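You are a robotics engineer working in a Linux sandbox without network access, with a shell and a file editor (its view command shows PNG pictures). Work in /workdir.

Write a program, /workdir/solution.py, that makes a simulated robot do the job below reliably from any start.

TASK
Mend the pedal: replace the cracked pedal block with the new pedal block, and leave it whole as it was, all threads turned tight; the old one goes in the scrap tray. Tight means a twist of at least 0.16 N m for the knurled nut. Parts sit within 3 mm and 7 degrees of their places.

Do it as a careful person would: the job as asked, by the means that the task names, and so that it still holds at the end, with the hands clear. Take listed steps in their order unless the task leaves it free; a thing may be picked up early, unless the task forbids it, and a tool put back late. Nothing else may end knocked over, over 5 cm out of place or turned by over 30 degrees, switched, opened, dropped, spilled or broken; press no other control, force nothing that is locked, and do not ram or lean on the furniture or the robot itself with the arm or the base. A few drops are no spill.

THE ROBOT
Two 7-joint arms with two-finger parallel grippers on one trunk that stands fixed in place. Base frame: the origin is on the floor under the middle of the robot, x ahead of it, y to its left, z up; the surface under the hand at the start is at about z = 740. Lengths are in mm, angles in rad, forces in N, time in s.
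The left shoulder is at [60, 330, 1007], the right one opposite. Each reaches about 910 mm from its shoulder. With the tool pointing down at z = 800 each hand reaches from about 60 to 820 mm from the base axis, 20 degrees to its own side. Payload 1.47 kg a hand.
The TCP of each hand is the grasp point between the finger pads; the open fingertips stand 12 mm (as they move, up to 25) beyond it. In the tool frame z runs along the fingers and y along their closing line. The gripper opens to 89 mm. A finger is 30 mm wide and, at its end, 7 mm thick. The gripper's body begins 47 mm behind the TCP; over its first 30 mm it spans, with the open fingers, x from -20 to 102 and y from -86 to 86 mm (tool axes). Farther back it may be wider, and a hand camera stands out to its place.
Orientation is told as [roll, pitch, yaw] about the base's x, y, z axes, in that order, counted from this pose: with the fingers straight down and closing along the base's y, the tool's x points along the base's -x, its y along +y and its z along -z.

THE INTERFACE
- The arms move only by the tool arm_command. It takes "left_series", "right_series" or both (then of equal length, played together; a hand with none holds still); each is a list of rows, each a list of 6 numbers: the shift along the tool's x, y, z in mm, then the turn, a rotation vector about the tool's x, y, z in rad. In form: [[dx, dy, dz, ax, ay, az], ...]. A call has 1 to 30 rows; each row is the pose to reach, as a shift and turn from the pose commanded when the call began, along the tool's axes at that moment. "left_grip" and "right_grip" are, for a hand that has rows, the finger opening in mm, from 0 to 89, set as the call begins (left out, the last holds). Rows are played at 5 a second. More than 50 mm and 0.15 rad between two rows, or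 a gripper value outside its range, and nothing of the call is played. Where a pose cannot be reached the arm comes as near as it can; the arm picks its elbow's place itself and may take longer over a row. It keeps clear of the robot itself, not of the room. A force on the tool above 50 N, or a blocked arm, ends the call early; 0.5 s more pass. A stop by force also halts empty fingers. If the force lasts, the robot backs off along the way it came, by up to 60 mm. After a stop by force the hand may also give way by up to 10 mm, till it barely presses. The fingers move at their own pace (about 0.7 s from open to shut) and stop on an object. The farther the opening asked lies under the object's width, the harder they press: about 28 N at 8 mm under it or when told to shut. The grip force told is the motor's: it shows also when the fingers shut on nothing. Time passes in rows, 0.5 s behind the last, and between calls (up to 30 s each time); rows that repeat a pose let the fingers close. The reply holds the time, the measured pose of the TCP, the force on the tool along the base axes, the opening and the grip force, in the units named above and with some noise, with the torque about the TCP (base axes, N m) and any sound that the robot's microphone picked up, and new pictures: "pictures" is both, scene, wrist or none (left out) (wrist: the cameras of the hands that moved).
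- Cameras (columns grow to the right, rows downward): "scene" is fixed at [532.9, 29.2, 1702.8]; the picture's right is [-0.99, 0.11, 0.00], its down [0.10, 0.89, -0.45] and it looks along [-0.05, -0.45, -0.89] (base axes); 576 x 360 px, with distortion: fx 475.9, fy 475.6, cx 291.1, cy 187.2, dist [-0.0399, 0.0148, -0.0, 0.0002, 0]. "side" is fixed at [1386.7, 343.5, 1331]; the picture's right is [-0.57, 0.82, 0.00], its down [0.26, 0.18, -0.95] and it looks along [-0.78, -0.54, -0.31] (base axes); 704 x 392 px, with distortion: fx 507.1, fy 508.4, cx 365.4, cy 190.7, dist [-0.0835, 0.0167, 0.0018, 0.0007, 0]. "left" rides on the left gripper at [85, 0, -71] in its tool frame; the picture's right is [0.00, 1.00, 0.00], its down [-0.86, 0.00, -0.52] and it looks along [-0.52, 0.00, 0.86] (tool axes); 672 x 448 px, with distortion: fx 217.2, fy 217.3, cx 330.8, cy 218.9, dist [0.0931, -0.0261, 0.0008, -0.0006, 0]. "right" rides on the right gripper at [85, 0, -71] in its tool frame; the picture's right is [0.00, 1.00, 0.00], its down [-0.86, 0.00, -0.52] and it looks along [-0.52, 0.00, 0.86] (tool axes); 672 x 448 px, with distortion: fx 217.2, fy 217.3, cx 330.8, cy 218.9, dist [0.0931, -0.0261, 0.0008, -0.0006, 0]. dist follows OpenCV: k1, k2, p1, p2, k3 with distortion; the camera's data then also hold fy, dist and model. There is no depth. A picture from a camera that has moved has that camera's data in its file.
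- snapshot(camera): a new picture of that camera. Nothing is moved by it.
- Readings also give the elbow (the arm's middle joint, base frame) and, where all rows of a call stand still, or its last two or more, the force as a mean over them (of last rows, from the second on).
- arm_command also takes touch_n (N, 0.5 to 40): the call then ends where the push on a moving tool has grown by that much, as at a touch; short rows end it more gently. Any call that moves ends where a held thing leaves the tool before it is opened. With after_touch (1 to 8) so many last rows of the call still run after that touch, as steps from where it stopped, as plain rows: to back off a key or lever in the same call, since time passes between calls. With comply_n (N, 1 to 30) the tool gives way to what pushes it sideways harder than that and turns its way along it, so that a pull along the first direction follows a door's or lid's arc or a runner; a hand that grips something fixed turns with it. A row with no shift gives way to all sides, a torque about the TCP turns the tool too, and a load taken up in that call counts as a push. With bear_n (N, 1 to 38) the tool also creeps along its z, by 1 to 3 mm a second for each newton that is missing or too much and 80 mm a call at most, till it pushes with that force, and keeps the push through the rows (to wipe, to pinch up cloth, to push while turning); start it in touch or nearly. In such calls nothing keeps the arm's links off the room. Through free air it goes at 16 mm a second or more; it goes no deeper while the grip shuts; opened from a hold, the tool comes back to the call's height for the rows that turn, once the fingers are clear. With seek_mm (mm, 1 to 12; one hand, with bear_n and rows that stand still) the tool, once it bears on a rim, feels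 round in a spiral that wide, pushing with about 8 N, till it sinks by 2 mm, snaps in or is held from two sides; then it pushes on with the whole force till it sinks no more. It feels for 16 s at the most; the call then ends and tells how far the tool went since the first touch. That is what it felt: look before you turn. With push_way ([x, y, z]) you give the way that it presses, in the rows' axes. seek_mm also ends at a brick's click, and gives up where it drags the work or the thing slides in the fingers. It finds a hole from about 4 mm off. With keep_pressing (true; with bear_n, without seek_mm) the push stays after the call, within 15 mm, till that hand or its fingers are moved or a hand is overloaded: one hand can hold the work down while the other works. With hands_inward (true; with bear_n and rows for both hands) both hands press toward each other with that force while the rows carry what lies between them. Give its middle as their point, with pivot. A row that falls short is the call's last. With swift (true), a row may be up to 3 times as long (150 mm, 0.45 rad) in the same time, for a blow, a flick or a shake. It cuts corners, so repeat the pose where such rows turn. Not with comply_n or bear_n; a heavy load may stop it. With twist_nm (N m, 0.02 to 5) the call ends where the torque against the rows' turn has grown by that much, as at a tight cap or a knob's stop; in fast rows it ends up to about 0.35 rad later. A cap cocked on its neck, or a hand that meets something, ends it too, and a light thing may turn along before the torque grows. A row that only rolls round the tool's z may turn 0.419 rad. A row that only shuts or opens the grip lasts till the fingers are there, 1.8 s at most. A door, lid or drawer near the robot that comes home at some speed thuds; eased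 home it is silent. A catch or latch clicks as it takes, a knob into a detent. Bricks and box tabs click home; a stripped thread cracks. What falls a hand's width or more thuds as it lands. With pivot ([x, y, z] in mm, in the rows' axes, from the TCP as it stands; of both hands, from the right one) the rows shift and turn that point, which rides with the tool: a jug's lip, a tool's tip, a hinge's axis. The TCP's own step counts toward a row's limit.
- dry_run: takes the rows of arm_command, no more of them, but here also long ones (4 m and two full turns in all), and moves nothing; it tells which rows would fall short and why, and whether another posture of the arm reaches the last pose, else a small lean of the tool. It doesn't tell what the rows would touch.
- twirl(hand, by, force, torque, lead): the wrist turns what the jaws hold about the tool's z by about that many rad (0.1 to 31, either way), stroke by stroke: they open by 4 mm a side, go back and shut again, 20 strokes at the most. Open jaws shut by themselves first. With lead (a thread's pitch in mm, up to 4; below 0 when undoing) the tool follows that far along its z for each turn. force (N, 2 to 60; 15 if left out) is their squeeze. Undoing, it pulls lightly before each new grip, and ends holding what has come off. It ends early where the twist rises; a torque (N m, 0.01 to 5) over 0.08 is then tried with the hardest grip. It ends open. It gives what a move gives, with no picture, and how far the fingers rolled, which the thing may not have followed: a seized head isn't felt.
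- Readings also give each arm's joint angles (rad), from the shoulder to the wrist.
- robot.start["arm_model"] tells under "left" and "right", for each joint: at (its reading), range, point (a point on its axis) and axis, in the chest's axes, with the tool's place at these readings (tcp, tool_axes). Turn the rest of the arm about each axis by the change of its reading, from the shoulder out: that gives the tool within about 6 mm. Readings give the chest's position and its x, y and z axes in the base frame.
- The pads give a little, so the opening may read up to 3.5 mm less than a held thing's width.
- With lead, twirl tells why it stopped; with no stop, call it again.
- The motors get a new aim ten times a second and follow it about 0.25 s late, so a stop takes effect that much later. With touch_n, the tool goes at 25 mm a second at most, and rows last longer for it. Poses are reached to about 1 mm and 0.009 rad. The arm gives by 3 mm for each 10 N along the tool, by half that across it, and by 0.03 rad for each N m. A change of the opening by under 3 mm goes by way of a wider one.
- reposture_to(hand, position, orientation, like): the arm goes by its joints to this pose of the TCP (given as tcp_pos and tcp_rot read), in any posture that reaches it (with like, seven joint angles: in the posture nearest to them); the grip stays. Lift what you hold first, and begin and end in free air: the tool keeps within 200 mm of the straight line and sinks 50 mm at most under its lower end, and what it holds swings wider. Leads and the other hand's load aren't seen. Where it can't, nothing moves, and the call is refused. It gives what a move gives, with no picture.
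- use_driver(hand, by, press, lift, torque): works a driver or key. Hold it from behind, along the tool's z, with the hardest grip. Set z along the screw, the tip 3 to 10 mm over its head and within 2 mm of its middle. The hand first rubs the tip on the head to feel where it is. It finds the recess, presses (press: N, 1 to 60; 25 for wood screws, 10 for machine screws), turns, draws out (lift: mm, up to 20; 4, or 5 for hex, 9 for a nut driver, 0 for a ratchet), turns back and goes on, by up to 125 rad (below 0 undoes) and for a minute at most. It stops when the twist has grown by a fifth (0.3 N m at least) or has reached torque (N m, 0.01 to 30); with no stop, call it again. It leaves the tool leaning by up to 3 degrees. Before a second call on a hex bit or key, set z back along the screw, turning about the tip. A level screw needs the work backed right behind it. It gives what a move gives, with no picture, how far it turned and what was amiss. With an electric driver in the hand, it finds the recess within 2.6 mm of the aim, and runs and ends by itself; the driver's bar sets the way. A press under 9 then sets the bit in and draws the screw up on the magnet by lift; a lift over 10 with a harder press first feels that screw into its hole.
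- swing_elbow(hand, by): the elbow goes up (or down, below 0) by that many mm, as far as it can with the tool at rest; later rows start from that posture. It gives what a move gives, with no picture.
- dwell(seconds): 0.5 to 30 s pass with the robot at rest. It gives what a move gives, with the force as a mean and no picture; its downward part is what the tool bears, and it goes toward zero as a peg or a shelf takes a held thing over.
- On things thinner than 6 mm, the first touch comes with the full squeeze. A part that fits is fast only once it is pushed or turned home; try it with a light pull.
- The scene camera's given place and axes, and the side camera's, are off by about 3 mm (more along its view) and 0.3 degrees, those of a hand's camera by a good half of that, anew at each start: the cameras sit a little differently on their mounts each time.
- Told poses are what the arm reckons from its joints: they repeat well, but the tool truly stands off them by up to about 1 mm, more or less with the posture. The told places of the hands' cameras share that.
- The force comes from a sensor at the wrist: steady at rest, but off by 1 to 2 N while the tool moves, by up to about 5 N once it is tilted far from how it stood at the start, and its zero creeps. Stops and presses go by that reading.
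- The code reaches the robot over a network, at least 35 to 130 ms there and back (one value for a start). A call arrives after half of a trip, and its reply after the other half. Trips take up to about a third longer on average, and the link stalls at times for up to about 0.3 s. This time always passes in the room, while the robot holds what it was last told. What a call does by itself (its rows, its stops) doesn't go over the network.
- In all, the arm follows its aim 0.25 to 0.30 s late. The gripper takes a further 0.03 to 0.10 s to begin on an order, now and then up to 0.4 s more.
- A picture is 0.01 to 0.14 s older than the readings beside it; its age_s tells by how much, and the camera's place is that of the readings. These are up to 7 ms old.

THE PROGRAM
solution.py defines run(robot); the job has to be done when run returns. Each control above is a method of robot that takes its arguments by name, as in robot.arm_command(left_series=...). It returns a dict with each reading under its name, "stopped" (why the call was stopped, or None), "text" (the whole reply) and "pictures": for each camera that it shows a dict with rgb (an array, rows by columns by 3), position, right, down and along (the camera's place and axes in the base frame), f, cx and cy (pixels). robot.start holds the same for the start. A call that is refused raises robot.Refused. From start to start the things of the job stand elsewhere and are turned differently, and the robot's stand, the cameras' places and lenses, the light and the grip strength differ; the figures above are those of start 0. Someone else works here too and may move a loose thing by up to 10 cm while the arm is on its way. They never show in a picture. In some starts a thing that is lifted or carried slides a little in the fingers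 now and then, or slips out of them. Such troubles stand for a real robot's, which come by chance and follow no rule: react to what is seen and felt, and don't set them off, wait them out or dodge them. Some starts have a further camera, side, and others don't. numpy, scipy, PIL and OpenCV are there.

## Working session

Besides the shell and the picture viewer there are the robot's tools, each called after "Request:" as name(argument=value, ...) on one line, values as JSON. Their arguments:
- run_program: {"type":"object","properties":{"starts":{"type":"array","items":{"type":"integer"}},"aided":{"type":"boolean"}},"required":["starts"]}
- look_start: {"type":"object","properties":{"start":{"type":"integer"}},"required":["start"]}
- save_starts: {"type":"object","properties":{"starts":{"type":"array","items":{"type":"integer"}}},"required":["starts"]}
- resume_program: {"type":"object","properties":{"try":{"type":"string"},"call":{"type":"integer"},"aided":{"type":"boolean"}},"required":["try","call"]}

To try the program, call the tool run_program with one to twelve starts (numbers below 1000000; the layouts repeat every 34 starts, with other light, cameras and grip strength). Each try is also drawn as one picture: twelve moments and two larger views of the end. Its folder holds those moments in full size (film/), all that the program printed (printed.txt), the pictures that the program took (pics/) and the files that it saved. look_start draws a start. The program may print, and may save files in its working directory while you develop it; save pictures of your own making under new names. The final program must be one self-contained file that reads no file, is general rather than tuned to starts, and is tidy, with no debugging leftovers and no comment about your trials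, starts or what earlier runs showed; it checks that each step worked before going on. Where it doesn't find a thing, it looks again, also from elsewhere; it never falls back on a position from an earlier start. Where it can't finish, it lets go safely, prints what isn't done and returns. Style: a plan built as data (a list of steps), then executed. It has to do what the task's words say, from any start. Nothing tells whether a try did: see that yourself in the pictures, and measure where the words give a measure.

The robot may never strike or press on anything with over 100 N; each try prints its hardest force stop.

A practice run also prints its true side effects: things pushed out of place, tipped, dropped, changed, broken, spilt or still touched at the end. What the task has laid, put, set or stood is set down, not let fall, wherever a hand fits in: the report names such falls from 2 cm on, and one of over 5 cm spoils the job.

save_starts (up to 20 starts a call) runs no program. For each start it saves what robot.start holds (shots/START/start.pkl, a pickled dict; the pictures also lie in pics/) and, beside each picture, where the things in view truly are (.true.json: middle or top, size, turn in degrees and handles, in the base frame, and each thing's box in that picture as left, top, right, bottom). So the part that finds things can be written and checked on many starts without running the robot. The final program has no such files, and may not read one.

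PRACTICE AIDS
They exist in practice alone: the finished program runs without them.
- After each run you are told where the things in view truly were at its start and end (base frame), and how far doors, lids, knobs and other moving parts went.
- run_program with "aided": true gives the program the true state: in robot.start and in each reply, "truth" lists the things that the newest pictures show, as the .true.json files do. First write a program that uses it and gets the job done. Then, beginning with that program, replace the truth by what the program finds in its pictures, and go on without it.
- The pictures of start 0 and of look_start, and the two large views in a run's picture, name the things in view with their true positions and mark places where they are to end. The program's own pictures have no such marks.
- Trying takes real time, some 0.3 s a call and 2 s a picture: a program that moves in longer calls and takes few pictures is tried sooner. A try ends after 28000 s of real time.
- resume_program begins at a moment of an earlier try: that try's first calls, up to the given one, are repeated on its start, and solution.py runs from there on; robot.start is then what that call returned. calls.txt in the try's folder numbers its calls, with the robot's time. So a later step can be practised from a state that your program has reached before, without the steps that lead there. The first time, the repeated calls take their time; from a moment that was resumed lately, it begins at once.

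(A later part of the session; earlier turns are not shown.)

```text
  far t=23.9 block [593.0, 155.0, 776.0] yaw -12.0 tilt 0 in tool [ 9.000e-01 -1.000e-01  1.841e+02] w=49.5 stop=None
  near t=25.2 block [593.0, 155.0, 776.0] yaw -12.0 tilt 0 in tool [ -0.3   0.6 103.8] w=49.5 stop=stopped in row 3 (left hand): the force on the tool passed its limit at 50 N (the readings are from after the stop); the commanded pose is now the measured one
  around t=26.3 block [593.0, 155.0, 776.0] yaw -12.0 tilt 0 in tool [ -6.7 -12.2  97.7] w=52.8 stop=stopped in row 2 (left hand): the force on the tool passed its limit at 78 N (the readings are from after the stop); the commanded pose is now the measured one
[grip] t=27.6 p=[595.6, 147.4, 873.5] r=[0.038, 0.023, 2.909] F=[0.2, 0.0, 0.1] Fm=[-0.16, 0.21, 1.06] T=[0.01, 0.02, 0.0] w=0.0 gf=22.2 q3=-0.204 q7=-0.01 stop=None {'stops so far': '2, the hardest at 78 N'}
  gripped t=27.6 block [593.0, 155.0, 776.0] yaw -12.0 tilt 0 in tool [ -6.5 -10.5  97. ] w=0.0 stop=None
  lifted t=28.9 block [593.0, 155.0, 776.0] yaw -12.0 tilt 0 in tool [ -1.3   0.2 189.7] w=0.0 stop=None
  over rod t=32.0 block [593.0, 155.0, 776.0] yaw -12.0 tilt 0 in tool [-111.5   28.1  188.8] w=0.0 stop=None
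  over rod t=35.6 block [593.0, 155.0, 776.0] yaw -12.0 tilt 0 in tool [-112.1   28.5  188.4] w=0.0 stop=None
  over tray t=37.1 block [593.0, 155.0, 776.0] yaw -12.0 tilt 0 in tool [-245.1  -57.1  190.6] w=0.0 stop=None
  back t=41.8 block [593.0, 155.0, 776.0] yaw -12.0 tilt 0 in tool [1.000e-01 6.000e-01 1.909e+02] w=0.0 stop=None
  put t=46.7 block [593.0, 155.0, 776.0] yaw -12.0 tilt 0 in tool [ -3.6 -13.6 152.5] w=43.6 stop=None
[{'name': 'scrap tray', 'top': [380.0, 21.0, 744.0], 'size': [104.0, 144.0], 'yaw': -116.0}, {'name': 'scrap tray', 'centre': [380.0, 21.0, 755.0], 'size': [110.0, 150.0, 30.0], 'yaw': -116.0, 'tilt': 0, 'foot_top_z': [740.0, 770.0]}]

start 50: the program ran to its end; ended at 54 s after 43 calls; force stops 0; side effects: none; picture: runs/011_start50/film.png
truly, at the start (base frame, mm): pedal block middle [653.0, 101.0, 826.0], turned -135.0 degrees; pedal block middle [716.0, 216.0, 776.0], turned -136.0 degrees; pedal barrel middle [629.0, 78.0, 825.0], turned -135.0 degrees; pedal end plate middle [629.0, 78.0, 870.0], turned -135.0 degrees; knurled nut middle [653.0, 101.0, 874.0], turned -135.0 degrees; knurled nut middle [606.0, 54.0, 874.0], turned -135.0 degrees; cracked pedal block middle [606.0, 54.0, 826.0], turned -135.0 degrees; scrap tray top [501.0, -11.0, 744.0], turned -131.0 degrees; scrap tray middle [501.0, -11.0, 755.0], turned -131.0 degrees
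truly, at the end (base frame, mm): pedal block middle [653.0, 101.0, 826.0], turned -135.0 degrees; pedal block middle [717.0, 216.0, 776.0], turned -136.0 degrees; pedal barrel middle [629.0, 78.0, 825.0], turned -135.0 degrees; pedal end plate middle [629.0, 78.0, 870.0], turned -135.0 degrees; knurled nut middle [653.0, 101.0, 874.0], turned -135.0 degrees; knurled nut middle [606.0, 54.0, 874.0], turned -135.0 degrees; cracked pedal block middle [606.0, 54.0, 826.0], turned -135.0 degrees; scrap tray top [501.0, -11.0, 744.0], turned -131.0 degrees; saddle washer middle [803.0, 354.0, 758.0], turned -135.0 degrees; rubber pad middle [847.0, 310.0, 755.0], turned -135.0 degrees; saddle wing nut middle [758.0, 399.0, 760.0], turned -45.0 degrees; nose spacer middle [936.0, 221.0, 771.0], turned -135.0 degrees; saddle washer middle [848.0, 400.0, 758.0], turned -135.0 degrees; rubber pad middle [892.0, 355.0, 755.0], turned -135.0 degrees; leaflet middle [752.0, -59.0, 873.0], turned -140.0 degrees; spring cup middle [937.0, 310.0, 754.0], turned -135.0 degrees
start {'name': 'pedal block', 'centre': [716.0, 216.0, 776.0], 'size': [24.0, 24.0, 72.0], 'yaw': -136.0, 'tilt': 0, 'foot_top_z': [740.0, 812.0]}
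{'name': 'scrap tray', 'centre': [501.0, -11.0, 755.0], 'size': [110.0, 150.0, 30.0], 'yaw': -131.0, 'tilt': 0, 'foot_top_z': [740.0, 770.0]}
  survey t=6.3 block [716.0, 216.0, 776.0] yaw -136.0 tilt 0 in tool [  -7.5 -159.4  265.9] w=89.0 stop=None
  cal t=9.5 block [716.0, 216.0, 776.0] yaw -136.0 tilt 0 in tool [ -38.  -158.9  158.7] w=89.0 stop=None
  cal t=12.9 block [716.0, 216.0, 776.0] yaw -136.0 tilt 0 in tool [-157.9   38.1  159.4] w=89.0 stop=None
  cal t=16.1 block [716.0, 216.0, 776.0] yaw -136.0 tilt 0 in tool [158.7 -38.  158.6] w=89.0 stop=None
[cap] t=20.3 p=[629.5, 77.3, 902.3] r=[0.002, -0.002, -2.358] F=[0.2, -0.3, 0.8] Fm=None T=[0.04, 0.04, 0.0] w=9.6 gf=0.7 q3=-0.911 q7=0.859 stop=stopped in row 10 (left hand): the force on the tool changed by as muc {}
  far t=26.2 block [716.0, 216.0, 776.0] yaw -136.0 tilt 0 in tool [ -1.1  -1.1 184.8] w=49.6 stop=None
  near t=28.4 block [716.0, 216.0, 776.0] yaw -136.0 tilt 0 in tool [ 0.2  0.8 84.1] w=49.6 stop=None
  around t=29.6 block [716.0, 216.0, 776.0] yaw -136.0 tilt 0 in tool [ 0.8  0.3 31.3] w=49.6 stop=None
[grip] t=31.8 p=[715.9, 216.6, 806.5] r=[-0.004, -0.002, 2.337] F=[0.2, -0.1, -0.1] Fm=[0.08, -0.16, 0.02] T=[-0.03, 0.03, -0.01] w=24.0 gf=28.4 q3=-0.581 q7=-0.885 stop=None {}
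  gripped t=31.8 block [716.0, 216.0, 776.0] yaw -136.0 tilt 0 in tool [ 0.6  0.5 30.5] w=24.0 stop=None
  lifted t=33.5 block [717.0, 216.0, 934.0] yaw -136.0 tilt 1 in tool [ 1.5 -0.4 30.7] w=24.0 stop=None
  over rod t=36.8 block [605.0, 52.0, 934.0] yaw 135.0 tilt 1 in tool [ 1.8 -0.6 30.6] w=24.0 stop=None
  over rod t=40.5 block [606.0, 53.0, 934.0] yaw 135.0 tilt 1 in tool [ 0.8 -0.1 30.7] w=24.0 stop=None
  over tray t=42.1 block [500.0, -11.0, 934.0] yaw 135.0 tilt 1 in tool [ 1.6  0.4 30.8] w=24.0 stop=None
  back t=45.9 block [717.0, 216.0, 934.0] yaw -136.0 tilt 0 in tool [-0.  -1.  31.1] w=24.0 stop=None
  put t=53.8 block [717.0, 216.0, 776.0] yaw -136.0 tilt 0 in tool [  1.   -0.3 154.5] w=44.5 stop=None
[{'name': 'scrap tray', 'top': [501.0, -11.0, 744.0], 'size': [104.0, 144.0], 'yaw': -131.0}]

start 51: the program ran to its end; ended at 46 s after 43 calls; force stops 0; side effects: none; picture: runs/011_start51/film.png
truly, at the start (base frame, mm): pedal block middle [582.0, 101.0, 826.0], turned -135.0 degrees; pedal block middle [481.0, 237.0, 776.0], turned 79.0 degrees; pedal barrel middle [559.0, 78.0, 825.0], turned -135.0 degrees; pedal end plate middle [559.0, 78.0, 870.0], turned -135.0 degrees; knurled nut middle [582.0, 101.0, 874.0], turned -135.0 degrees; knurled nut middle [535.0, 54.0, 874.0], turned -135.0 degrees; cracked pedal block middle [535.0, 54.0, 826.0], turned -135.0 degrees; scrap tray top [449.0, -36.0, 744.0], turned -117.0 degrees; scrap tray middle [449.0, -36.0, 755.0], turned -117.0 degrees; leaflet middle [738.0, -36.0, 873.0], turned -135.0 degrees
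truly, at the end (base frame, mm): pedal block middle [582.0, 101.0, 826.0], turned -135.0 degrees; pedal block middle [481.0, 236.0, 776.0], turned 79.0 degrees; pedal barrel middle [559.0, 78.0, 825.0], turned -135.0 degrees; pedal end plate middle [559.0, 78.0, 870.0], turned -135.0 degrees; knurled nut middle [582.0, 101.0, 874.0], turned -135.0 degrees; knurled nut middle [535.0, 54.0, 874.0], turned -135.0 degrees; cracked pedal block middle [535.0, 54.0, 826.0], turned -135.0 degrees; scrap tray top [449.0, -36.0, 744.0], turned -117.0 degrees; saddle wing nut middle [687.0, 399.0, 760.0], turned -45.0 degrees; saddle washer middle [732.0, 354.0, 758.0], turned -135.0 degrees; scrap tray middle [449.0, -36.0, 755.0], turned -117.0 degrees; rubber pad middle [776.0, 310.0, 755.0], turned -135.0 degrees; saddle wing nut middle [733.0, 444.0, 760.0], turned -45.0 degrees; saddle washer middle [777.0, 400.0, 758.0], turned -135.0 degrees; leaflet middle [738.0, -36.0, 873.0], turned -135.0 degrees; rubber pad middle [822.0, 355.0, 755.0], turned -135.0 degrees
start {'name': 'pedal block', 'centre': [481.0, 237.0, 776.0], 'size': [24.0, 24.0, 72.0], 'yaw': 79.0, 'tilt': 0, 'foot_top_z': [740.0, 812.0]}
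{'name': 'scrap tray', 'centre': [449.0, -36.0, 755.0], 'size': [110.0, 150.0, 30.0], 'yaw': -117.0, 'tilt': 0, 'foot_top_z': [740.0, 770.0]}
  survey t=5.5 block [481.0, 237.0, 776.0] yaw 79.0 tilt 0 in tool [-137.5  -58.7  264.1] w=88.8 stop=None
  cal t=7.6 block [481.0, 237.0, 776.0] yaw 79.0 tilt 0 in tool [-167.8  -58.   157. ] w=88.8 stop=None
  cal t=9.8 block [481.0, 237.0, 776.0] yaw 79.0 tilt 0 in tool [-57.9 167.  158.1] w=88.8 stop=None
  cal t=12.8 block [481.0, 237.0, 776.0] yaw 79.0 tilt 0 in tool [  57.3 -165.6  161.4] w=88.8 stop=None
[cap] t=16.8 p=[559.1, 77.2, 901.9] r=[-0.005, 0.0, -2.36] F=[0.0, 0.1, 0.6] Fm=None T=[-0.01, 0.02, 0.0] w=10.5 gf=0.2 q3=-0.834 q7=0.983 stop=stopped in row 10 (left hand): the force on the tool changed by as muc {}
  far t=21.6 block [481.0, 237.0, 776.0] yaw 79.0 tilt 0 in tool [8.000e-01 1.000e-01 1.844e+02] w=50.5 stop=None
  near t=22.8 block [481.0, 237.0, 776.0] yaw 79.0 tilt 0 in tool [ 0.3  0.5 84.4] w=50.5 stop=None
  around t=24.0 block [481.0, 237.0, 776.0] yaw 79.0 tilt 0 in tool [-0.   0.6 30.4] w=50.5 stop=None
[grip] t=25.3 p=[481.1, 237.3, 806.5] r=[-0.003, 0.0, 2.95] F=[0.1, 0.0, 0.1] Fm=[-0.05, -0.02, 0.26] T=[0.01, 0.03, 0.0] w=24.0 gf=27.7 q3=-0.808 q7=-0.164 stop=None {}
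  gripped t=25.3 block [481.0, 238.0, 776.0] yaw 79.0 tilt 1 in tool [-0.2 -0.6 30.5] w=24.0 stop=None
  lifted t=26.7 block [481.0, 238.0, 934.0] yaw 79.0 tilt 0 in tool [-0.7 -0.6 31.7] w=24.0 stop=None
  over rod t=30.1 block [534.0, 54.0, 931.0] yaw -45.0 tilt 1 in tool [-0.1  0.7 32.6] w=24.0 stop=None
  over rod t=33.8 block [534.0, 54.0, 931.0] yaw -45.0 tilt 1 in tool [-0.6  0.2 32.7] w=24.0 stop=None
  over tray t=35.4 block [449.0, -36.0, 933.0] yaw -45.0 tilt 1 in tool [ 0.1 -0.3 31.8] w=24.0 stop=None
  back t=39.2 block [480.0, 239.0, 934.0] yaw 79.0 tilt 0 in tool [ 0.1 -1.  31.4] w=24.0 stop=None
  put t=46.2 block [481.0, 236.0, 776.0] yaw 79.0 tilt 0 in tool [  0.2   1.4 153.7] w=44.5 stop=None
[{'name': 'scrap tray', 'top': [449.0, -36.0, 744.0], 'size': [104.0, 144.0], 'yaw': -117.0}, {'name': 'scrap tray', 'centre': [449.0, -36.0, 755.0], 'size': [110.0, 150.0, 30.0], 'yaw': -117.0, 'tilt': 0, 'foot_top_z': [740.0, 770.0]}]

start 54: the program ran to its end; ended at 49 s after 43 calls; force stops 0; side effects: none; picture: runs/011_start54/film.png
truly, at the start (base frame, mm): pedal block middle [582.0, 101.0, 826.0], turned -135.0 degrees; pedal block middle [485.0, 178.0, 776.0], turned 26.0 degrees; pedal barrel middle [559.0, 78.0, 825.0], turned -135.0 degrees; pedal end plate middle [559.0, 78.0, 870.0], turned -135.0 degrees; knurled nut middle [582.0, 101.0, 874.0], turned -135.0 degrees; knurled nut middle [535.0, 54.0, 874.0], turned -135.0 degrees; cracked pedal block middle [535.0, 54.0, 826.0], turned -135.0 degrees; scrap tray top [406.0, 61.0, 744.0], turned -164.0 degrees; scrap tray middle [406.0, 61.0, 755.0], turned -164.0 degrees; leaflet middle [686.0, -72.0, 873.0], turned -132.0 degrees
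truly, at the end (base frame, mm): pedal block middle [582.0, 101.0, 826.0], turned -135.0 degrees; pedal block middle [483.0, 178.0, 776.0], turned 26.0 degrees; pedal barrel middle [559.0, 78.0, 825.0], turned -135.0 degrees; pedal end plate middle [559.0, 78.0, 870.0], turned -135.0 degrees; knurled nut middle [582.0, 101.0, 874.0], turned -135.0 degrees; knurled nut middle [535.0, 54.0, 874.0], turned -135.0 degrees; cracked pedal block middle [535.0, 54.0, 826.0], turned -135.0 degrees; scrap tray top [406.0, 61.0, 744.0], turned -164.0 degrees; scrap tray middle [406.0, 61.0, 755.0], turned -164.0 degrees; leaflet middle [686.0, -72.0, 873.0], turned -132.0 degrees; saddle wing nut middle [687.0, 399.0, 760.0], turned -45.0 degrees; saddle washer middle [732.0, 354.0, 758.0], turned -135.0 degrees; rubber pad middle [776.0, 310.0, 755.0], turned -135.0 degrees; saddle wing nut middle [733.0, 444.0, 760.0], turned -45.0 degrees; saddle washer middle [777.0, 400.0, 758.0], turned -135.0 degrees; nose spacer middle [866.0, 221.0, 771.0], turned -135.0 degrees
start {'name': 'pedal block', 'centre': [485.0, 178.0, 776.0], 'size': [24.0, 24.0, 72.0], 'yaw': 26.0, 'tilt': 0, 'foot_top_z': [740.0, 812.0]}
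{'name': 'scrap tray', 'centre': [406.0, 61.0, 755.0], 'size': [110.0, 150.0, 30.0], 'yaw': -164.0, 'tilt': 0, 'foot_top_z': [740.0, 770.0]}
  survey t=6.5 block [485.0, 178.0, 776.0] yaw 26.0 tilt 0 in tool [-93.5 -19.5 265.6] w=88.8 stop=None
  cal t=9.7 block [485.0, 178.0, 776.0] yaw 26.0 tilt 0 in tool [-123.9  -17.8  158.3] w=88.8 stop=None
  cal t=12.1 block [485.0, 178.0, 776.0] yaw 26.0 tilt 0 in tool [-19.3 124.1 159.4] w=88.8 stop=None
  cal t=15.3 block [485.0, 178.0, 776.0] yaw 26.0 tilt 0 in tool [  18.3 -121.2  160.1] w=88.8 stop=None
[cap] t=19.4 p=[559.4, 77.3, 902.6] r=[-0.005, 0.004, -2.359] F=[-0.2, 0.1, 0.6] Fm=None T=[0.01, -0.01, 0.0] w=9.5 gf=0.0 q3=0.044 q7=1.267 stop=stopped in row 10 (left hand): the force on the tool changed by as muc {}
  far t=23.7 block [485.0, 178.0, 776.0] yaw 26.0 tilt 0 in tool [  0.7   0.7 183.6] w=49.5 stop=None
  near t=25.1 block [485.0, 178.0, 776.0] yaw 26.0 tilt 0 in tool [ 0.7  0.1 84. ] w=49.5 stop=None
  around t=26.2 block [485.0, 178.0, 776.0] yaw 26.0 tilt 0 in tool [ 0.3 -0.5 31.2] w=49.5 stop=None
[grip] t=27.6 p=[484.7, 177.5, 807.4] r=[0.0, 0.0, -2.688] F=[-0.1, 0.1, 0.2] Fm=[-0.06, 0.0, 0.24] T=[0.03, -0.01, 0.0] w=24.0 gf=27.8 q3=0.037 q7=0.805 stop=None {}
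  gripped t=27.6 block [485.0, 178.0, 776.0] yaw 26.0 tilt 1 in tool [ 0.5 -0.3 31.4] w=24.0 stop=None
  lifted t=29.2 block [485.0, 179.0, 934.0] yaw 26.0 tilt 1 in tool [ 0.  0. 31.] w=24.0 stop=None
  over rod t=32.9 block [536.0, 54.0, 934.0] yaw -135.0 tilt 1 in tool [ 0.4  0.6 31.5] w=24.0 stop=None
  over rod t=36.5 block [536.0, 54.0, 934.0] yaw -135.0 tilt 1 in tool [ 0.  -0.6 31.3] w=24.0 stop=None
  over tray t=38.3 block [406.0, 62.0, 933.0] yaw -135.0 tilt 1 in tool [ 0.1  0.2 30.9] w=24.0 stop=None
  back t=42.0 block [486.0, 179.0, 933.0] yaw 26.0 tilt 1 in tool [ 0.7 -0.4 31.7] w=24.0 stop=None
  put t=49.2 block [483.0, 178.0, 776.0] yaw 26.0 tilt 0 in tool [  0.   -1.4 154.4] w=44.5 stop=None
[{'name': 'scrap tray', 'top': [406.0, 61.0, 744.0], 'size': [104.0, 144.0], 'yaw': -164.0}, {'name': 'scrap tray', 'centre': [406.0, 61.0, 755.0], 'size': [110.0, 150.0, 30.0], 'yaw': -164.0, 'tilt': 0, 'foot_top_z': [740.0, 770.0]}]
```

```bash
cd /workdir && ls -la . dev runs && cat dev/util.py dev/base.py dev/exlib.py
```

```text
.:
total 40
drwxr-xr-x  7 agent agent 4096 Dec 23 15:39 .
drwxr-xr-x 22 root  root  4096 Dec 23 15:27 ..
drwxr-xr-x  2 agent agent 4096 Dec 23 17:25 dev
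drwxr-xr-x  2 agent agent 4096 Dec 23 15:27 pics
drwxr-xr-x 22 agent agent 4096 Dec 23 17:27 runs
drwxr-xr-x 36 agent agent 4096 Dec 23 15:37 shots
-rw-r--r--  1 agent agent 8589 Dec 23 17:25 solution.py
drwxr-xr-x  3 agent agent 4096 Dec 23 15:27 start0

dev:
total 14120
drwxr-xr-x 2 agent agent    4096 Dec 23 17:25 .
drwxr-xr-x 7 agent agent    4096 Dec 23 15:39 ..
-rw-r--r-- 1 agent agent 2857856 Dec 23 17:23 a.png
-rw-r--r-- 1 agent agent 1681629 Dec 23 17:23 b.png
-rw-r--r-- 1 agent agent    1976 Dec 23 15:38 base.py
-rw-r--r-- 1 agent agent    1925 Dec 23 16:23 ex1.py
-rw-r--r-- 1 agent agent    5744 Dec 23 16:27 ex2.py
-rw-r--r-- 1 agent agent    4901 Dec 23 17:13 ex3.py
-rw-r--r-- 1 agent agent    5057 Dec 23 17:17 ex4.py
-rw-r--r-- 1 agent agent    2800 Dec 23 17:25 ex5.py
-rw-r--r-- 1 agent agent    3813 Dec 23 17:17 exlib.py
-rw-r--r-- 1 agent agent    1103 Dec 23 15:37 lay.py
-rw-r--r-- 1 agent agent 3441795 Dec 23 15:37 m0.png
-rw-r--r-- 1 agent agent 3331602 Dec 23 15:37 m1.png
-rw-r--r-- 1 agent agent 3078746 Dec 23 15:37 m2.png
-rw-r--r-- 1 agent agent    1637 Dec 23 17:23 util.py

runs:
total 88
drwxr-xr-x 22 agent agent 4096 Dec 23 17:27 .
drwxr-xr-x  7 agent agent 4096 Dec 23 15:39 ..
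drwxr-xr-x  4 agent agent 4096 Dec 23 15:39 003_start0
drwxr-xr-x  4 agent agent 4096 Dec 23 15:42 004_start5
drwxr-xr-x  4 agent agent 4096 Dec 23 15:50 005_start5
drwxr-xr-x  4 agent agent 4096 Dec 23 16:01 006_start5
drwxr-xr-x  4 agent agent 4096 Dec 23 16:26 007_start5
drwxr-xr-x  4 agent agent 4096 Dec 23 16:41 008_start5
drwxr-xr-x  4 agent agent 4096 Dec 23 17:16 009_start31
drwxr-xr-x  4 agent agent 4096 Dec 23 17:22 010_start31
drwxr-xr-x  4 agent agent 4096 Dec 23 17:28 011_start34
drwxr-xr-x  4 agent agent 4096 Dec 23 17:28 011_start36
drwxr-xr-x  4 agent agent 4096 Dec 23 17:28 011_start37
drwxr-xr-x  4 agent agent 4096 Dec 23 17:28 011_start38
drwxr-xr-x  4 agent agent 4096 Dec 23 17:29 011_start40
drwxr-xr-x  4 agent agent 4096 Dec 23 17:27 011_start42
drwxr-xr-x  4 agent agent 4096 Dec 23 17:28 011_start43
drwxr-xr-x  4 agent agent 4096 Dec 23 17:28 011_start44
drwxr-xr-x  4 agent agent 4096 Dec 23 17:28 011_start45
drwxr-xr-x  4 agent agent 4096 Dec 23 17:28 011_start50
drwxr-xr-x  4 agent agent 4096 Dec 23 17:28 011_start51
drwxr-xr-x  4 agent agent 4096 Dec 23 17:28 011_start54
import numpy as np, cv2, pickle, glob
def proj(pic,X):
    X=np.asarray(X,float)-pic['position']
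    x=X@pic['right']; y=X@pic['down']; z=X@pic['along']
    x=x/z;y=y/z
    k1,k2,p1,p2,k3=pic['dist']; r2=x*x+y*y; g=1+r2*(k1+r2*(k2+r2*k3))
    xd=x*g+2*p1*x*y+p2*(r2+2*x*x); yd=y*g+p1*(r2+2*y*y)+2*p2*x*y
    return np.stack([pic['f']*xd+pic['cx'],pic['fy']*yd+pic['cy']],-1)
def crop(pic,X,w=200,h=200,z=3,label=None):
    u,v=proj(pic,X)
    im=cv2.getRectSubPix(pic['rgb'],(w,h),(float(round(u))+.5,float(round(v))+.5))
    im=cv2.resize(im,None,fx=z,fy=z,interpolation=cv2.INTER_CUBIC)
    if label: cv2.putText(im,label,(5,18),0,0.6,(0,255,0),2)
    return im
def sheet(ims,n,name):
    h=max(i.shape[0] for i in ims); w=max(i.shape[1] for i in ims)
    M=np.zeros((h*((len(ims)+n-1)//n),w*n,3),np.uint8)
    for k,i in enumerate(ims):
        if i.ndim==2: i=np.dstack([i]*3)
        M[h*(k//n):h*(k//n)+i.shape[0],w*(k%n):w*(k%n)+i.shape[1]]=i
    cv2.imwrite(name,M[...,::-1])
import json
def load_start(s):
    d=pickle.load(open(f'/workdir/shots/{s}/start.pkl','rb'))
    T={}
    for f in glob.glob(f'/workdir/shots/{s}/pics/*.true.json'):
        for t in json.load(open(f))['things']:
            if 'centre' in t: T[(t['name'],tuple(t['centre']))]=t
    T=list(T.values())
    g=lambda n:[t for t in T if t['name']==n]
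    tr=dict(pedal=np.mean([t['centre'] for t in g('knurled nut')],0),cracked=g('cracked pedal block')[0]['centre'],yaw=np.radians(g('pedal end plate')[0]['yaw']),
      new=[t for t in g('pedal block') if t['centre'][2]<800][0],tray=g('scrap tray')[0],leaflet=(g('leaflet') or [None])[0])
    return d,tr
import numpy as np, cv2, pickle
from scipy.spatial.transform import Rotation as Rot
R0=np.diag([-1.,1.,-1.])
def down(yaw,pitch=0.0):
    return Rot.from_euler('z',yaw).as_matrix()@Rot.from_euler('y',pitch).as_matrix()@R0
class Arm:
    def __init__(s,robot,hand):
        s.robot=robot; s.hand=hand; s.last=robot.start; s.log=[]
    @property
    def p(s): return np.array(s.last[s.hand+'_tcp_pos'],float)
    @property
    def R(s): return Rot.from_euler('xyz',s.last[s.hand+'_tcp_rot']).as_matrix()@R0
    @property
    def yaw(s): return s.last[s.hand+'_tcp_rot'][2]
    @property
    def F(s): return np.array(s.last[s.hand+'_force'],float)
    @property
    def w(s): return s.last[s.hand+'_gripper_width']
    def cmd(s,rows,grip=None,**kw):
        kw[s.hand+'_series']=[[float(x) for x in r] for r in rows]
        if grip is not None: kw[s.hand+'_grip']=float(grip)
        s.last=s.robot.arm_command(**kw); return s.last
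    def go(s,p,R=None,grip=None,step=40,turn=0.14,hold=0,**kw):
        for it in range(4):
            R_=s.R if R is None else R
            d=s.R.T@(np.array(p,float)-s.p); rv=Rot.from_matrix(s.R.T@R_).as_rotvec()
            n=int(max(1,np.ceil(np.linalg.norm(d)/step),np.ceil(np.linalg.norm(rv)/turn)))
            rows=[np.r_[d,rv]*(i+1)/n for i in range(n)]+[np.r_[d,rv]]*hold
            s.cmd(rows[:30],grip,**kw)
            if len(rows)<=30 or s.last['stopped']: break
        return s.last
    def snap(s,tag=''):
        r=s.robot.snapshot(camera=s.hand)
        pic=r['pictures'][s.hand]
        s.log.append(dict(tag=tag,pic=pic,p=s.p,R=s.R,w=s.w,truth=r.get('truth'),joints=s.last[s.hand+'_joint angles']))
        return pic
    def say(s,tag):
        l=s.last;h=s.hand
        print(f"[{tag}] t={l['t']} p={l[h+'_tcp_pos']} r={l[h+'_tcp_rot']} F={l[h+'_force']} T={l[h+'_wrist_torque']} w={s.w} gf={l[h+'_finger_force']} q={l[h+'_joint angles']} stop={l['stopped']}")
    def dump(s): pickle.dump(s.log,open('log.pkl','wb'))
Z=np.array([0,0,1.]); D=np.radians
def tr(a,tag,name):
    a.snap(tag)
    print('   ',tag,[(t['name'][:9],t['centre'],t['yaw'],t['tilt']) for t in a.log[-1]['truth'] if name in t['name'] and 'centre' in t])
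def say(a,tag):
    l=a.last;h=a.hand
    print(f"[{tag}] t={l['t']} p={l[h+'_tcp_pos']} r={l[h+'_tcp_rot']} F={l[h+'_force']} Fm={l.get(h+'_mean force')} T={l[h+'_wrist_torque']} w={a.w} gf={l[h+'_finger_force']} q3={l[h+'_joint angles'][2]} q7={l[h+'_joint angles'][6]} stop={str(l['stopped'])[:70]}",{k:v for k,v in l.items() if k not in('text','pictures','truth','stopped','t') and not k.startswith(('left','right','chest','stopped'))})
def roll(a,ang,step=0.41,pre=0,lead=0,dz=0,hold=0,**kw):
    n=int(np.ceil(abs(ang)/step))
    rows=[[0]*6]*pre+[[0,0,-lead*(i+1)/n,0,0,-ang*(i+1)/n] for i in range(n)]
    if dz or hold: rows+=[[0,0,-lead-dz,0,0,-ang]]*(1+hold)
    return a.cmd(rows,**kw)
def turn_to(a,yaw,**kw):
    q7=a.last[a.hand+'_joint angles'][6]
    d=(yaw-a.yaw+np.pi)%(2*np.pi)-np.pi
    d=min((d,d+2*np.pi,d-2*np.pi),key=lambda x:abs(q7+x))
    if abs(d)>0.2: roll(a,d,**kw)
def fine(a,p,R,n=2):
    for i in range(n):
        if np.linalg.norm((a.p-p)[:2])<0.3: break
        a.go(p,R)
def lower(a,z,step=2,f=3,**kw):
    d=a.p[2]-z; n=int(np.ceil(d/step))
    a.cmd([[0,0,d*(i+1)/n,0,0,0] for i in range(n)],touch_n=f,**kw)
def unscrew(a,N):
    turn_to(a,D(10)); a.go(N+Z*930,down(D(10)),grip=31)
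    a.go(N+Z*897,down(D(10))); fine(a,N+Z*897,down(D(10)))
    a.cmd([[0]*6],grip=12); roll(a,1.2,step=0.2); say(a,'loosen'); tot=1.2
    a.cmd([[0]*6]*2+[[0,0,-6.5,0,0,0]]+[[0,0,-6.5,0,0,0.39*(i+1)] for i in range(3)],grip=30); say(a,'up')
    for k in range(12):
        late=tot>26
        roll(a,5.2,pre=1,lead=0.8,dz=2.5 if late else 0,hold=2 if late else 0,grip=12); tot+=5.2; say(a,f'stroke {tot:.1f}')
        if late and a.F[2]>-2: break
        d=a.R.T@(N+Z*903.5-a.p)
        a.cmd([[0]*6]+[[*d,0,0,0]]+[[*d,0,0,0.4*(i+1)] for i in range(13)],grip=30); say(a,'back')
    a.cmd([[0,0,-10,0,0,0],[0,0,-20,0,0,0]]); say(a,'lift'); tr(a,'nut in hand','knurl')
def putdown(a,S,yaw,zc,openw,name):
    turn_to(a,yaw); R=down(yaw)
    a.go(S+Z*a.p[2],R); a.go(S+Z*(zc+6),R); say(a,'low'); tr(a,'low',name)
    lower(a,zc-6); say(a,'touch')
    a.cmd([[0]*6],grip=openw); tr(a,'released',name)
    a.go(S+Z*830,R); tr(a,'lies',name)
    a.go(S+Z*930,R); tr(a,'lies',name)
def pick(a,S,yaw,z,openw,name,up):
    turn_to(a,yaw); R=down(yaw)
    a.go(S+Z*a.p[2],R,grip=openw); tr(a,'far',name); a.go(S+Z*(z+45),R); tr(a,'near',name)
    a.go(S+Z*z,R); fine(a,S+Z*z,R); tr(a,'around',name); a.cmd([[0]*6],grip=0); say(a,'grip'); tr(a,'gripped',name)
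    a.go(S+Z*(z+14),R,step=5,touch_n=8); say(a,'lift')
    a.go(S+Z*up,R,step=25); say(a,'lift'); tr(a,'held',name)
def screw(a,N):
    yaw=D(300); turn_to(a,yaw); R=down(yaw)
    a.go(N+Z*945,R); tr(a,'over stud','knurl'); a.go(N+Z*915,R); fine(a,N+Z*915,R); tr(a,'over stud','knurl')
    lower(a,895,step=1); say(a,'touch'); tr(a,'on stud','knurl')
    a.cmd([[0,0,1.0,0,0,0]]*3); say(a,'press')
    roll(a,-5.2,step=0.3,lead=-0.8,hold=1); say(a,'first'); tr(a,'first','knurl')
    a.cmd([[0,0,-3.5,0,0,0]]*3); say(a,'pull')
    for k in range(10):
        d=a.R.T@(N+Z*903.5-a.p)
        a.cmd([[0]*6]+[[*d,0,0,0]]+[[*d,0,0,-0.4*(i+1)] for i in range(13)],grip=30); say(a,'back')
        roll(a,-5.2,pre=1,lead=-0.8,grip=18,twist_nm=0.07); say(a,'stroke')
        if a.last['stopped']: break
    tr(a,'seated','knurl')
    a.cmd([[0]*6],grip=31); a.cmd([[0,0,-6,0,0,0]]); turn_to(a,D(260)); a.go(N+Z*897,down(D(260))); a.cmd([[0]*6],grip=0)
    for k in range(12):
        roll(a,-0.04,hold=1); say(a,'tight')
        if a.last['left_wrist_torque'][2]>0.24: break
    tr(a,'tight','knurl')
    a.cmd([[0]*6],grip=31); a.go(N+Z*940)
```

```bash
cd /workdir && cat dev/ex2.py && echo ------- && cat dev/ex5.py
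```

```text
Z=np.array([0,0,1.]); D=np.radians
def tr(a,tag,name):
    a.snap(tag)
    print('   ',tag,[(t['name'][:9],t['centre'],t['yaw'],t['tilt']) for t in a.log[-1]['truth'] if name in t['name']])
def say(a,tag):
    l=a.last;h=a.hand
    print(f"[{tag}] t={l['t']} p={l[h+'_tcp_pos']} r={l[h+'_tcp_rot']} F={l[h+'_force']} Fm={l.get(h+'_mean force')} T={l[h+'_wrist_torque']} w={a.w} gf={l[h+'_finger_force']} q3={l[h+'_joint angles'][2]} q7={l[h+'_joint angles'][6]} stop={l['stopped']}",{k:v for k,v in l.items() if k not in('text','pictures','truth','stopped','t') and not k.startswith(('left_','right_','chest'))})
def roll(a,ang,step=0.41,pre=0,lead=0,dz=0,hold=0,**kw):
    n=int(np.ceil(abs(ang)/step))
    rows=[[0]*6]*pre+[[0,0,-lead*(i+1)/n,0,0,-ang*(i+1)/n] for i in range(n)]
    if dz or hold: rows+=[[0,0,-lead-dz,0,0,-ang]]*(1+hold)
    return a.cmd(rows,**kw)
def turn_to(a,yaw,**kw):
    q7=a.last[a.hand+'_joint angles'][6]
    d=(yaw-a.yaw+np.pi)%(2*np.pi)-np.pi
    d=min((d,d+2*np.pi,d-2*np.pi),key=lambda x:abs(q7+x))
    if abs(d)>0.2: roll(a,d,**kw)
def fine(a,p,R,n=2):
    for i in range(n):
        if np.linalg.norm((a.p-p)[:2])<0.3: break
        a.go(p,R)
def lower(a,z,step=2,f=3,**kw):
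    d=a.p[2]-z; n=int(np.ceil(d/step))
    a.cmd([[0,0,d*(i+1)/n,0,0,0] for i in range(n)],touch_n=f,**kw)
def unscrew(a,N):
    turn_to(a,D(10)); a.go(N+Z*930,down(D(10)),grip=31)
    a.go(N+Z*897,down(D(10))); fine(a,N+Z*897,down(D(10)))
    a.cmd([[0]*6],grip=12); roll(a,1.2,step=0.2); say(a,'loosen'); tot=1.2
    a.cmd([[0]*6]*2+[[0,0,-6.5,0,0,0]]+[[0,0,-6.5,0,0,0.39*(i+1)] for i in range(3)],grip=30); say(a,'up')
    for k in range(12):
        late=tot>26
        roll(a,5.2,pre=1,lead=0.8,dz=2.5 if late else 0,hold=2 if late else 0,grip=12); tot+=5.2; say(a,f'stroke {tot:.1f}')
        if late and a.F[2]>-2: break
        d=a.R.T@(N+Z*903.5-a.p)
        a.cmd([[0]*6]+[[*d,0,0,0]]+[[*d,0,0,0.4*(i+1)] for i in range(13)],grip=30); say(a,'back')
    a.cmd([[0,0,-10,0,0,0],[0,0,-20,0,0,0]]); say(a,'lift'); tr(a,'nut in hand','knurl')
def putdown(a,S,yaw,zc,openw,name):
    turn_to(a,yaw); R=down(yaw)
    a.go(S+Z*a.p[2],R); a.go(S+Z*(zc+6),R); say(a,'low'); tr(a,'low',name)
    lower(a,zc-6); say(a,'touch')
    a.cmd([[0]*6],grip=openw); tr(a,'released',name)
    a.go(S+Z*830,R); tr(a,'lies',name)
    a.go(S+Z*930,R); tr(a,'lies',name)
def pick(a,S,yaw,z,openw,name,up):
    turn_to(a,yaw); R=down(yaw)
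    a.go(S+Z*a.p[2],R,grip=openw); tr(a,'far',name); a.go(S+Z*(z+45),R); tr(a,'near',name)
    a.go(S+Z*z,R); fine(a,S+Z*z,R); tr(a,'around',name); a.cmd([[0]*6],grip=0); say(a,'grip'); tr(a,'gripped',name)
    a.go(S+Z*(z+14),R,step=5,touch_n=8); say(a,'lift')
    a.go(S+Z*up,R,step=25); say(a,'lift'); tr(a,'held',name)
def screw(a,N):
    yaw=D(300); turn_to(a,yaw); R=down(yaw)
    a.go(N+Z*945,R); tr(a,'over stud','knurl'); a.go(N+Z*915,R); fine(a,N+Z*915,R); tr(a,'over stud','knurl')
    lower(a,895,step=1); say(a,'touch'); tr(a,'on stud','knurl')
    a.cmd([[0,0,1.0,0,0,0]]*3); say(a,'press')
    roll(a,-5.2,step=0.3,lead=-0.8,hold=1); say(a,'first'); tr(a,'first','knurl')
    a.cmd([[0,0,-3.5,0,0,0]]*3); say(a,'pull')
    for k in range(10):
        d=a.R.T@(N+Z*903.5-a.p)
        a.cmd([[0]*6]+[[*d,0,0,0]]+[[*d,0,0,-0.4*(i+1)] for i in range(13)],grip=30); say(a,'back')
        roll(a,-5.2,pre=1,lead=-0.8,grip=18,twist_nm=0.07); say(a,'stroke')
        if a.last['stopped']: break
    tr(a,'seated','knurl')
    a.cmd([[0]*6],grip=31); a.cmd([[0,0,-6,0,0,0]]); turn_to(a,D(260)); a.go(N+Z*897,down(D(260))); a.cmd([[0]*6],grip=0)
    for k in range(12):
        roll(a,-0.04,hold=1); say(a,'tight')
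        if a.last['left_wrist_torque'][2]>0.24: break
    tr(a,'tight','knurl')
    a.cmd([[0]*6],grip=31); a.go(N+Z*940)
def run(robot):
    b=Arm(robot,'right')
    b.go([280,-330,1160]); 
    a=Arm(robot,'left'); a.last=b.last
    try: job(a)
    finally: a.dump()
def job(a):
    P=np.array([558.6,77.8,0.]); u=np.array([1,1,0])/2**.5; v=np.array([-1,1,0])/2**.5
    N1=P+33*u; N2=P-33*u
    S1=P+70*u+150*v; S2=P+10*u+150*v; S3=P-60*u+150*v
    a.go(N1+Z*950,down(D(10)))
    unscrew(a,N1); a.go(N1+Z*930); putdown(a,S1,D(225),773,36,'knurl')
    a.go(N2+Z*930); unscrew(a,N2); a.go(N2+Z*930); putdown(a,S2,D(225),773,36,'knurl')
    pick(a,P,D(135),892,28,'plate',940); putdown(a,S3,D(225),770,30,'plate')
    pick(a,N2,D(45),857,36,'block',960); putdown(a,np.array([385,0,0.]),D(45),811,40,'crack')
    B=[t for t in a.log[-1]['truth']+a.robot.start['truth'] if t['name']=='pedal block' and t['centre'][2]<800][0]
    pick(a,np.array([*B['centre'][:2],0]),D(B['yaw']+180),807,44,'pedal block',960)
    R=down(D(45)); turn_to(a,D(45)); a.go(N2+Z*960,R); tr(a,'over rod','pedal block'); a.go(N2+Z*946,R); fine(a,N2+Z*946,R); tr(a,'over rod','pedal block')
    lower(a,925,step=1.5); say(a,'rod'); tr(a,'rod','pedal block')
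    if a.last['stopped']:
        a.cmd([[0]*6]*2,bear_n=6,seek_mm=4); say(a,'seek'); print(a.last['text'])
    lower(a,862,step=4,f=6); say(a,'down'); lower(a,850,step=2,f=6); say(a,'down'); tr(a,'down','pedal block')
    a.cmd([[0]*6],grip=36); a.go(N2+Z*935,R); tr(a,'placed','pedal block')
    pick(a,S3,D(225),770,28,'plate',935)
    R=down(D(135)); turn_to(a,D(135)); a.go(P+Z*935,R); tr(a,'over studs','plate'); a.go(P+Z*908,R); fine(a,P+Z*908,R); tr(a,'over studs','plate')
    lower(a,885,step=1); say(a,'plate'); tr(a,'plate down','plate')
    if a.p[2]>895:
        a.cmd([[0]*6]*2,bear_n=6,seek_mm=4); say(a,'seek'); print(a.last['text'])
    a.cmd([[0]*6],grip=28); a.go(P+Z*935,R); tr(a,'placed','plate')
    pick(a,S2,D(225),773,36,'knurl',945); screw(a,N2)
    pick(a,S1,D(225),773,36,'knurl',945); screw(a,N1)
    a.go(P+Z*960); tr(a,'end','')
-------
def wrap(x): return (x+np.pi)%(2*np.pi)-np.pi
def turn_to(a,yaw,**kw):
    sg=1 if a.hand=='left' else -1
    q7=a.last[a.hand+'_joint angles'][6]*sg
    d=wrap(yaw-a.yaw)
    d=min((d,d+2*np.pi,d-2*np.pi),key=lambda x:abs(q7+x))
    if abs(d)>0.2: roll(a,d,**kw)
def newblock(T):
    c=[t for t in T if t['name']=='pedal block' and t['foot_top_z'][0]!=790]
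    return c[0] if c else None
def rel(a,tag):
    a.snap(tag); b=newblock(a.log[-1]['truth'])
    if b: print(f"  {tag} t={a.last['t']} block {b['centre']} yaw {b['yaw']} tilt {b['tilt']} in tool {np.round(a.R.T@(np.array(b['centre'])-a.p),1)} w={a.w} stop={a.last['stopped']}")
    else: print('  ',tag,'not seen',a.w,a.last['stopped'])
    return b
def run(robot):
    T=robot.start['truth']
    P=np.mean([t['centre'] for t in T if t['name']=='knurled nut'],0)*[1,1,0]
    py=D([t for t in T if t['name']=='pedal end plate'][0]['yaw'])+np.pi
    u=np.array([np.cos(py),np.sin(py),0]); v=np.cross(Z,u)
    hand='right' if P[1]<-200 else 'left'; sg=1 if hand=='left' else -1
    b=Arm(robot,'left' if hand=='right' else 'right'); b.go([280,-330*sg,1160])
    a=Arm(robot,hand); a.last=b.last
    try: job(a,T,P,py,u,v,sg)
    finally: a.dump()
def job(a,T,P,py,u,v,sg):
    B=newblock(T); print('start',B)
    tray=[t for t in T if t['name']=='scrap tray' and 'centre' in t][0]; print(tray)
    turn_to(a,py+np.pi/2); a.go(P+Z*1040+v*30,down(py+np.pi/2)); rel(a,'survey')
    a.go(P+Z*935)
    for y in (90,0,180):
        turn_to(a,py+D(y)); a.go(P+Z*935,down(py+D(y))); rel(a,'cal')
    a.go(P+Z*909,grip=10); lower(a,897,step=1); say(a,'cap'); a.go(P+Z*960,grip=50)
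    for k in range(3):
        S=np.array(B['centre'])*[1,1,0]
        head=np.arctan2(S[1]-330*sg,S[0]-60)
        def cost(y):
            cam=S-90*np.array([np.cos(y),np.sin(y),0])-P
            return 100*(abs(cam@u)<85 and abs(cam@v)<55)+100*(cam@v<-70)+abs(wrap(y-head-np.pi))
        yaw=min([D(B['yaw']+90*i) for i in range(4)],key=cost); R=down(yaw)
        a.go(a.p*[1,1,0]+Z*960); turn_to(a,yaw); a.go(S+Z*960,R); B=rel(a,'far') or B
        if np.linalg.norm(np.array(B['centre'])[:2]-S[:2])>2: continue
        a.go(S+Z*860,R); B=rel(a,'near') or B
        if np.linalg.norm(np.array(B['centre'])[:2]-S[:2])>2: continue
        break
    a.go(S+Z*807,R); rel(a,'around'); a.cmd([[0]*6],grip=0); say(a,'grip'); rel(a,'gripped')
    a.go(S+Z*965,R); rel(a,'lifted')
    turn_to(a,py); a.go(P-33*u+Z*965,down(py)); rel(a,'over rod')
    a.last=a.robot.dwell(seconds=3); rel(a,'over rod')
    a.go(np.array(tray['centre'])*[1,1,0]+Z*965); rel(a,'over tray')
    turn_to(a,yaw); a.go(S+Z*965,R); rel(a,'back')
    a.go(S+Z*830,R); lower(a,800); a.cmd([[0]*6],grip=44); a.go(S+Z*930); rel(a,'put')
    print([t for t in a.log[-1]['truth'] if 'tray' in t['name']])
```

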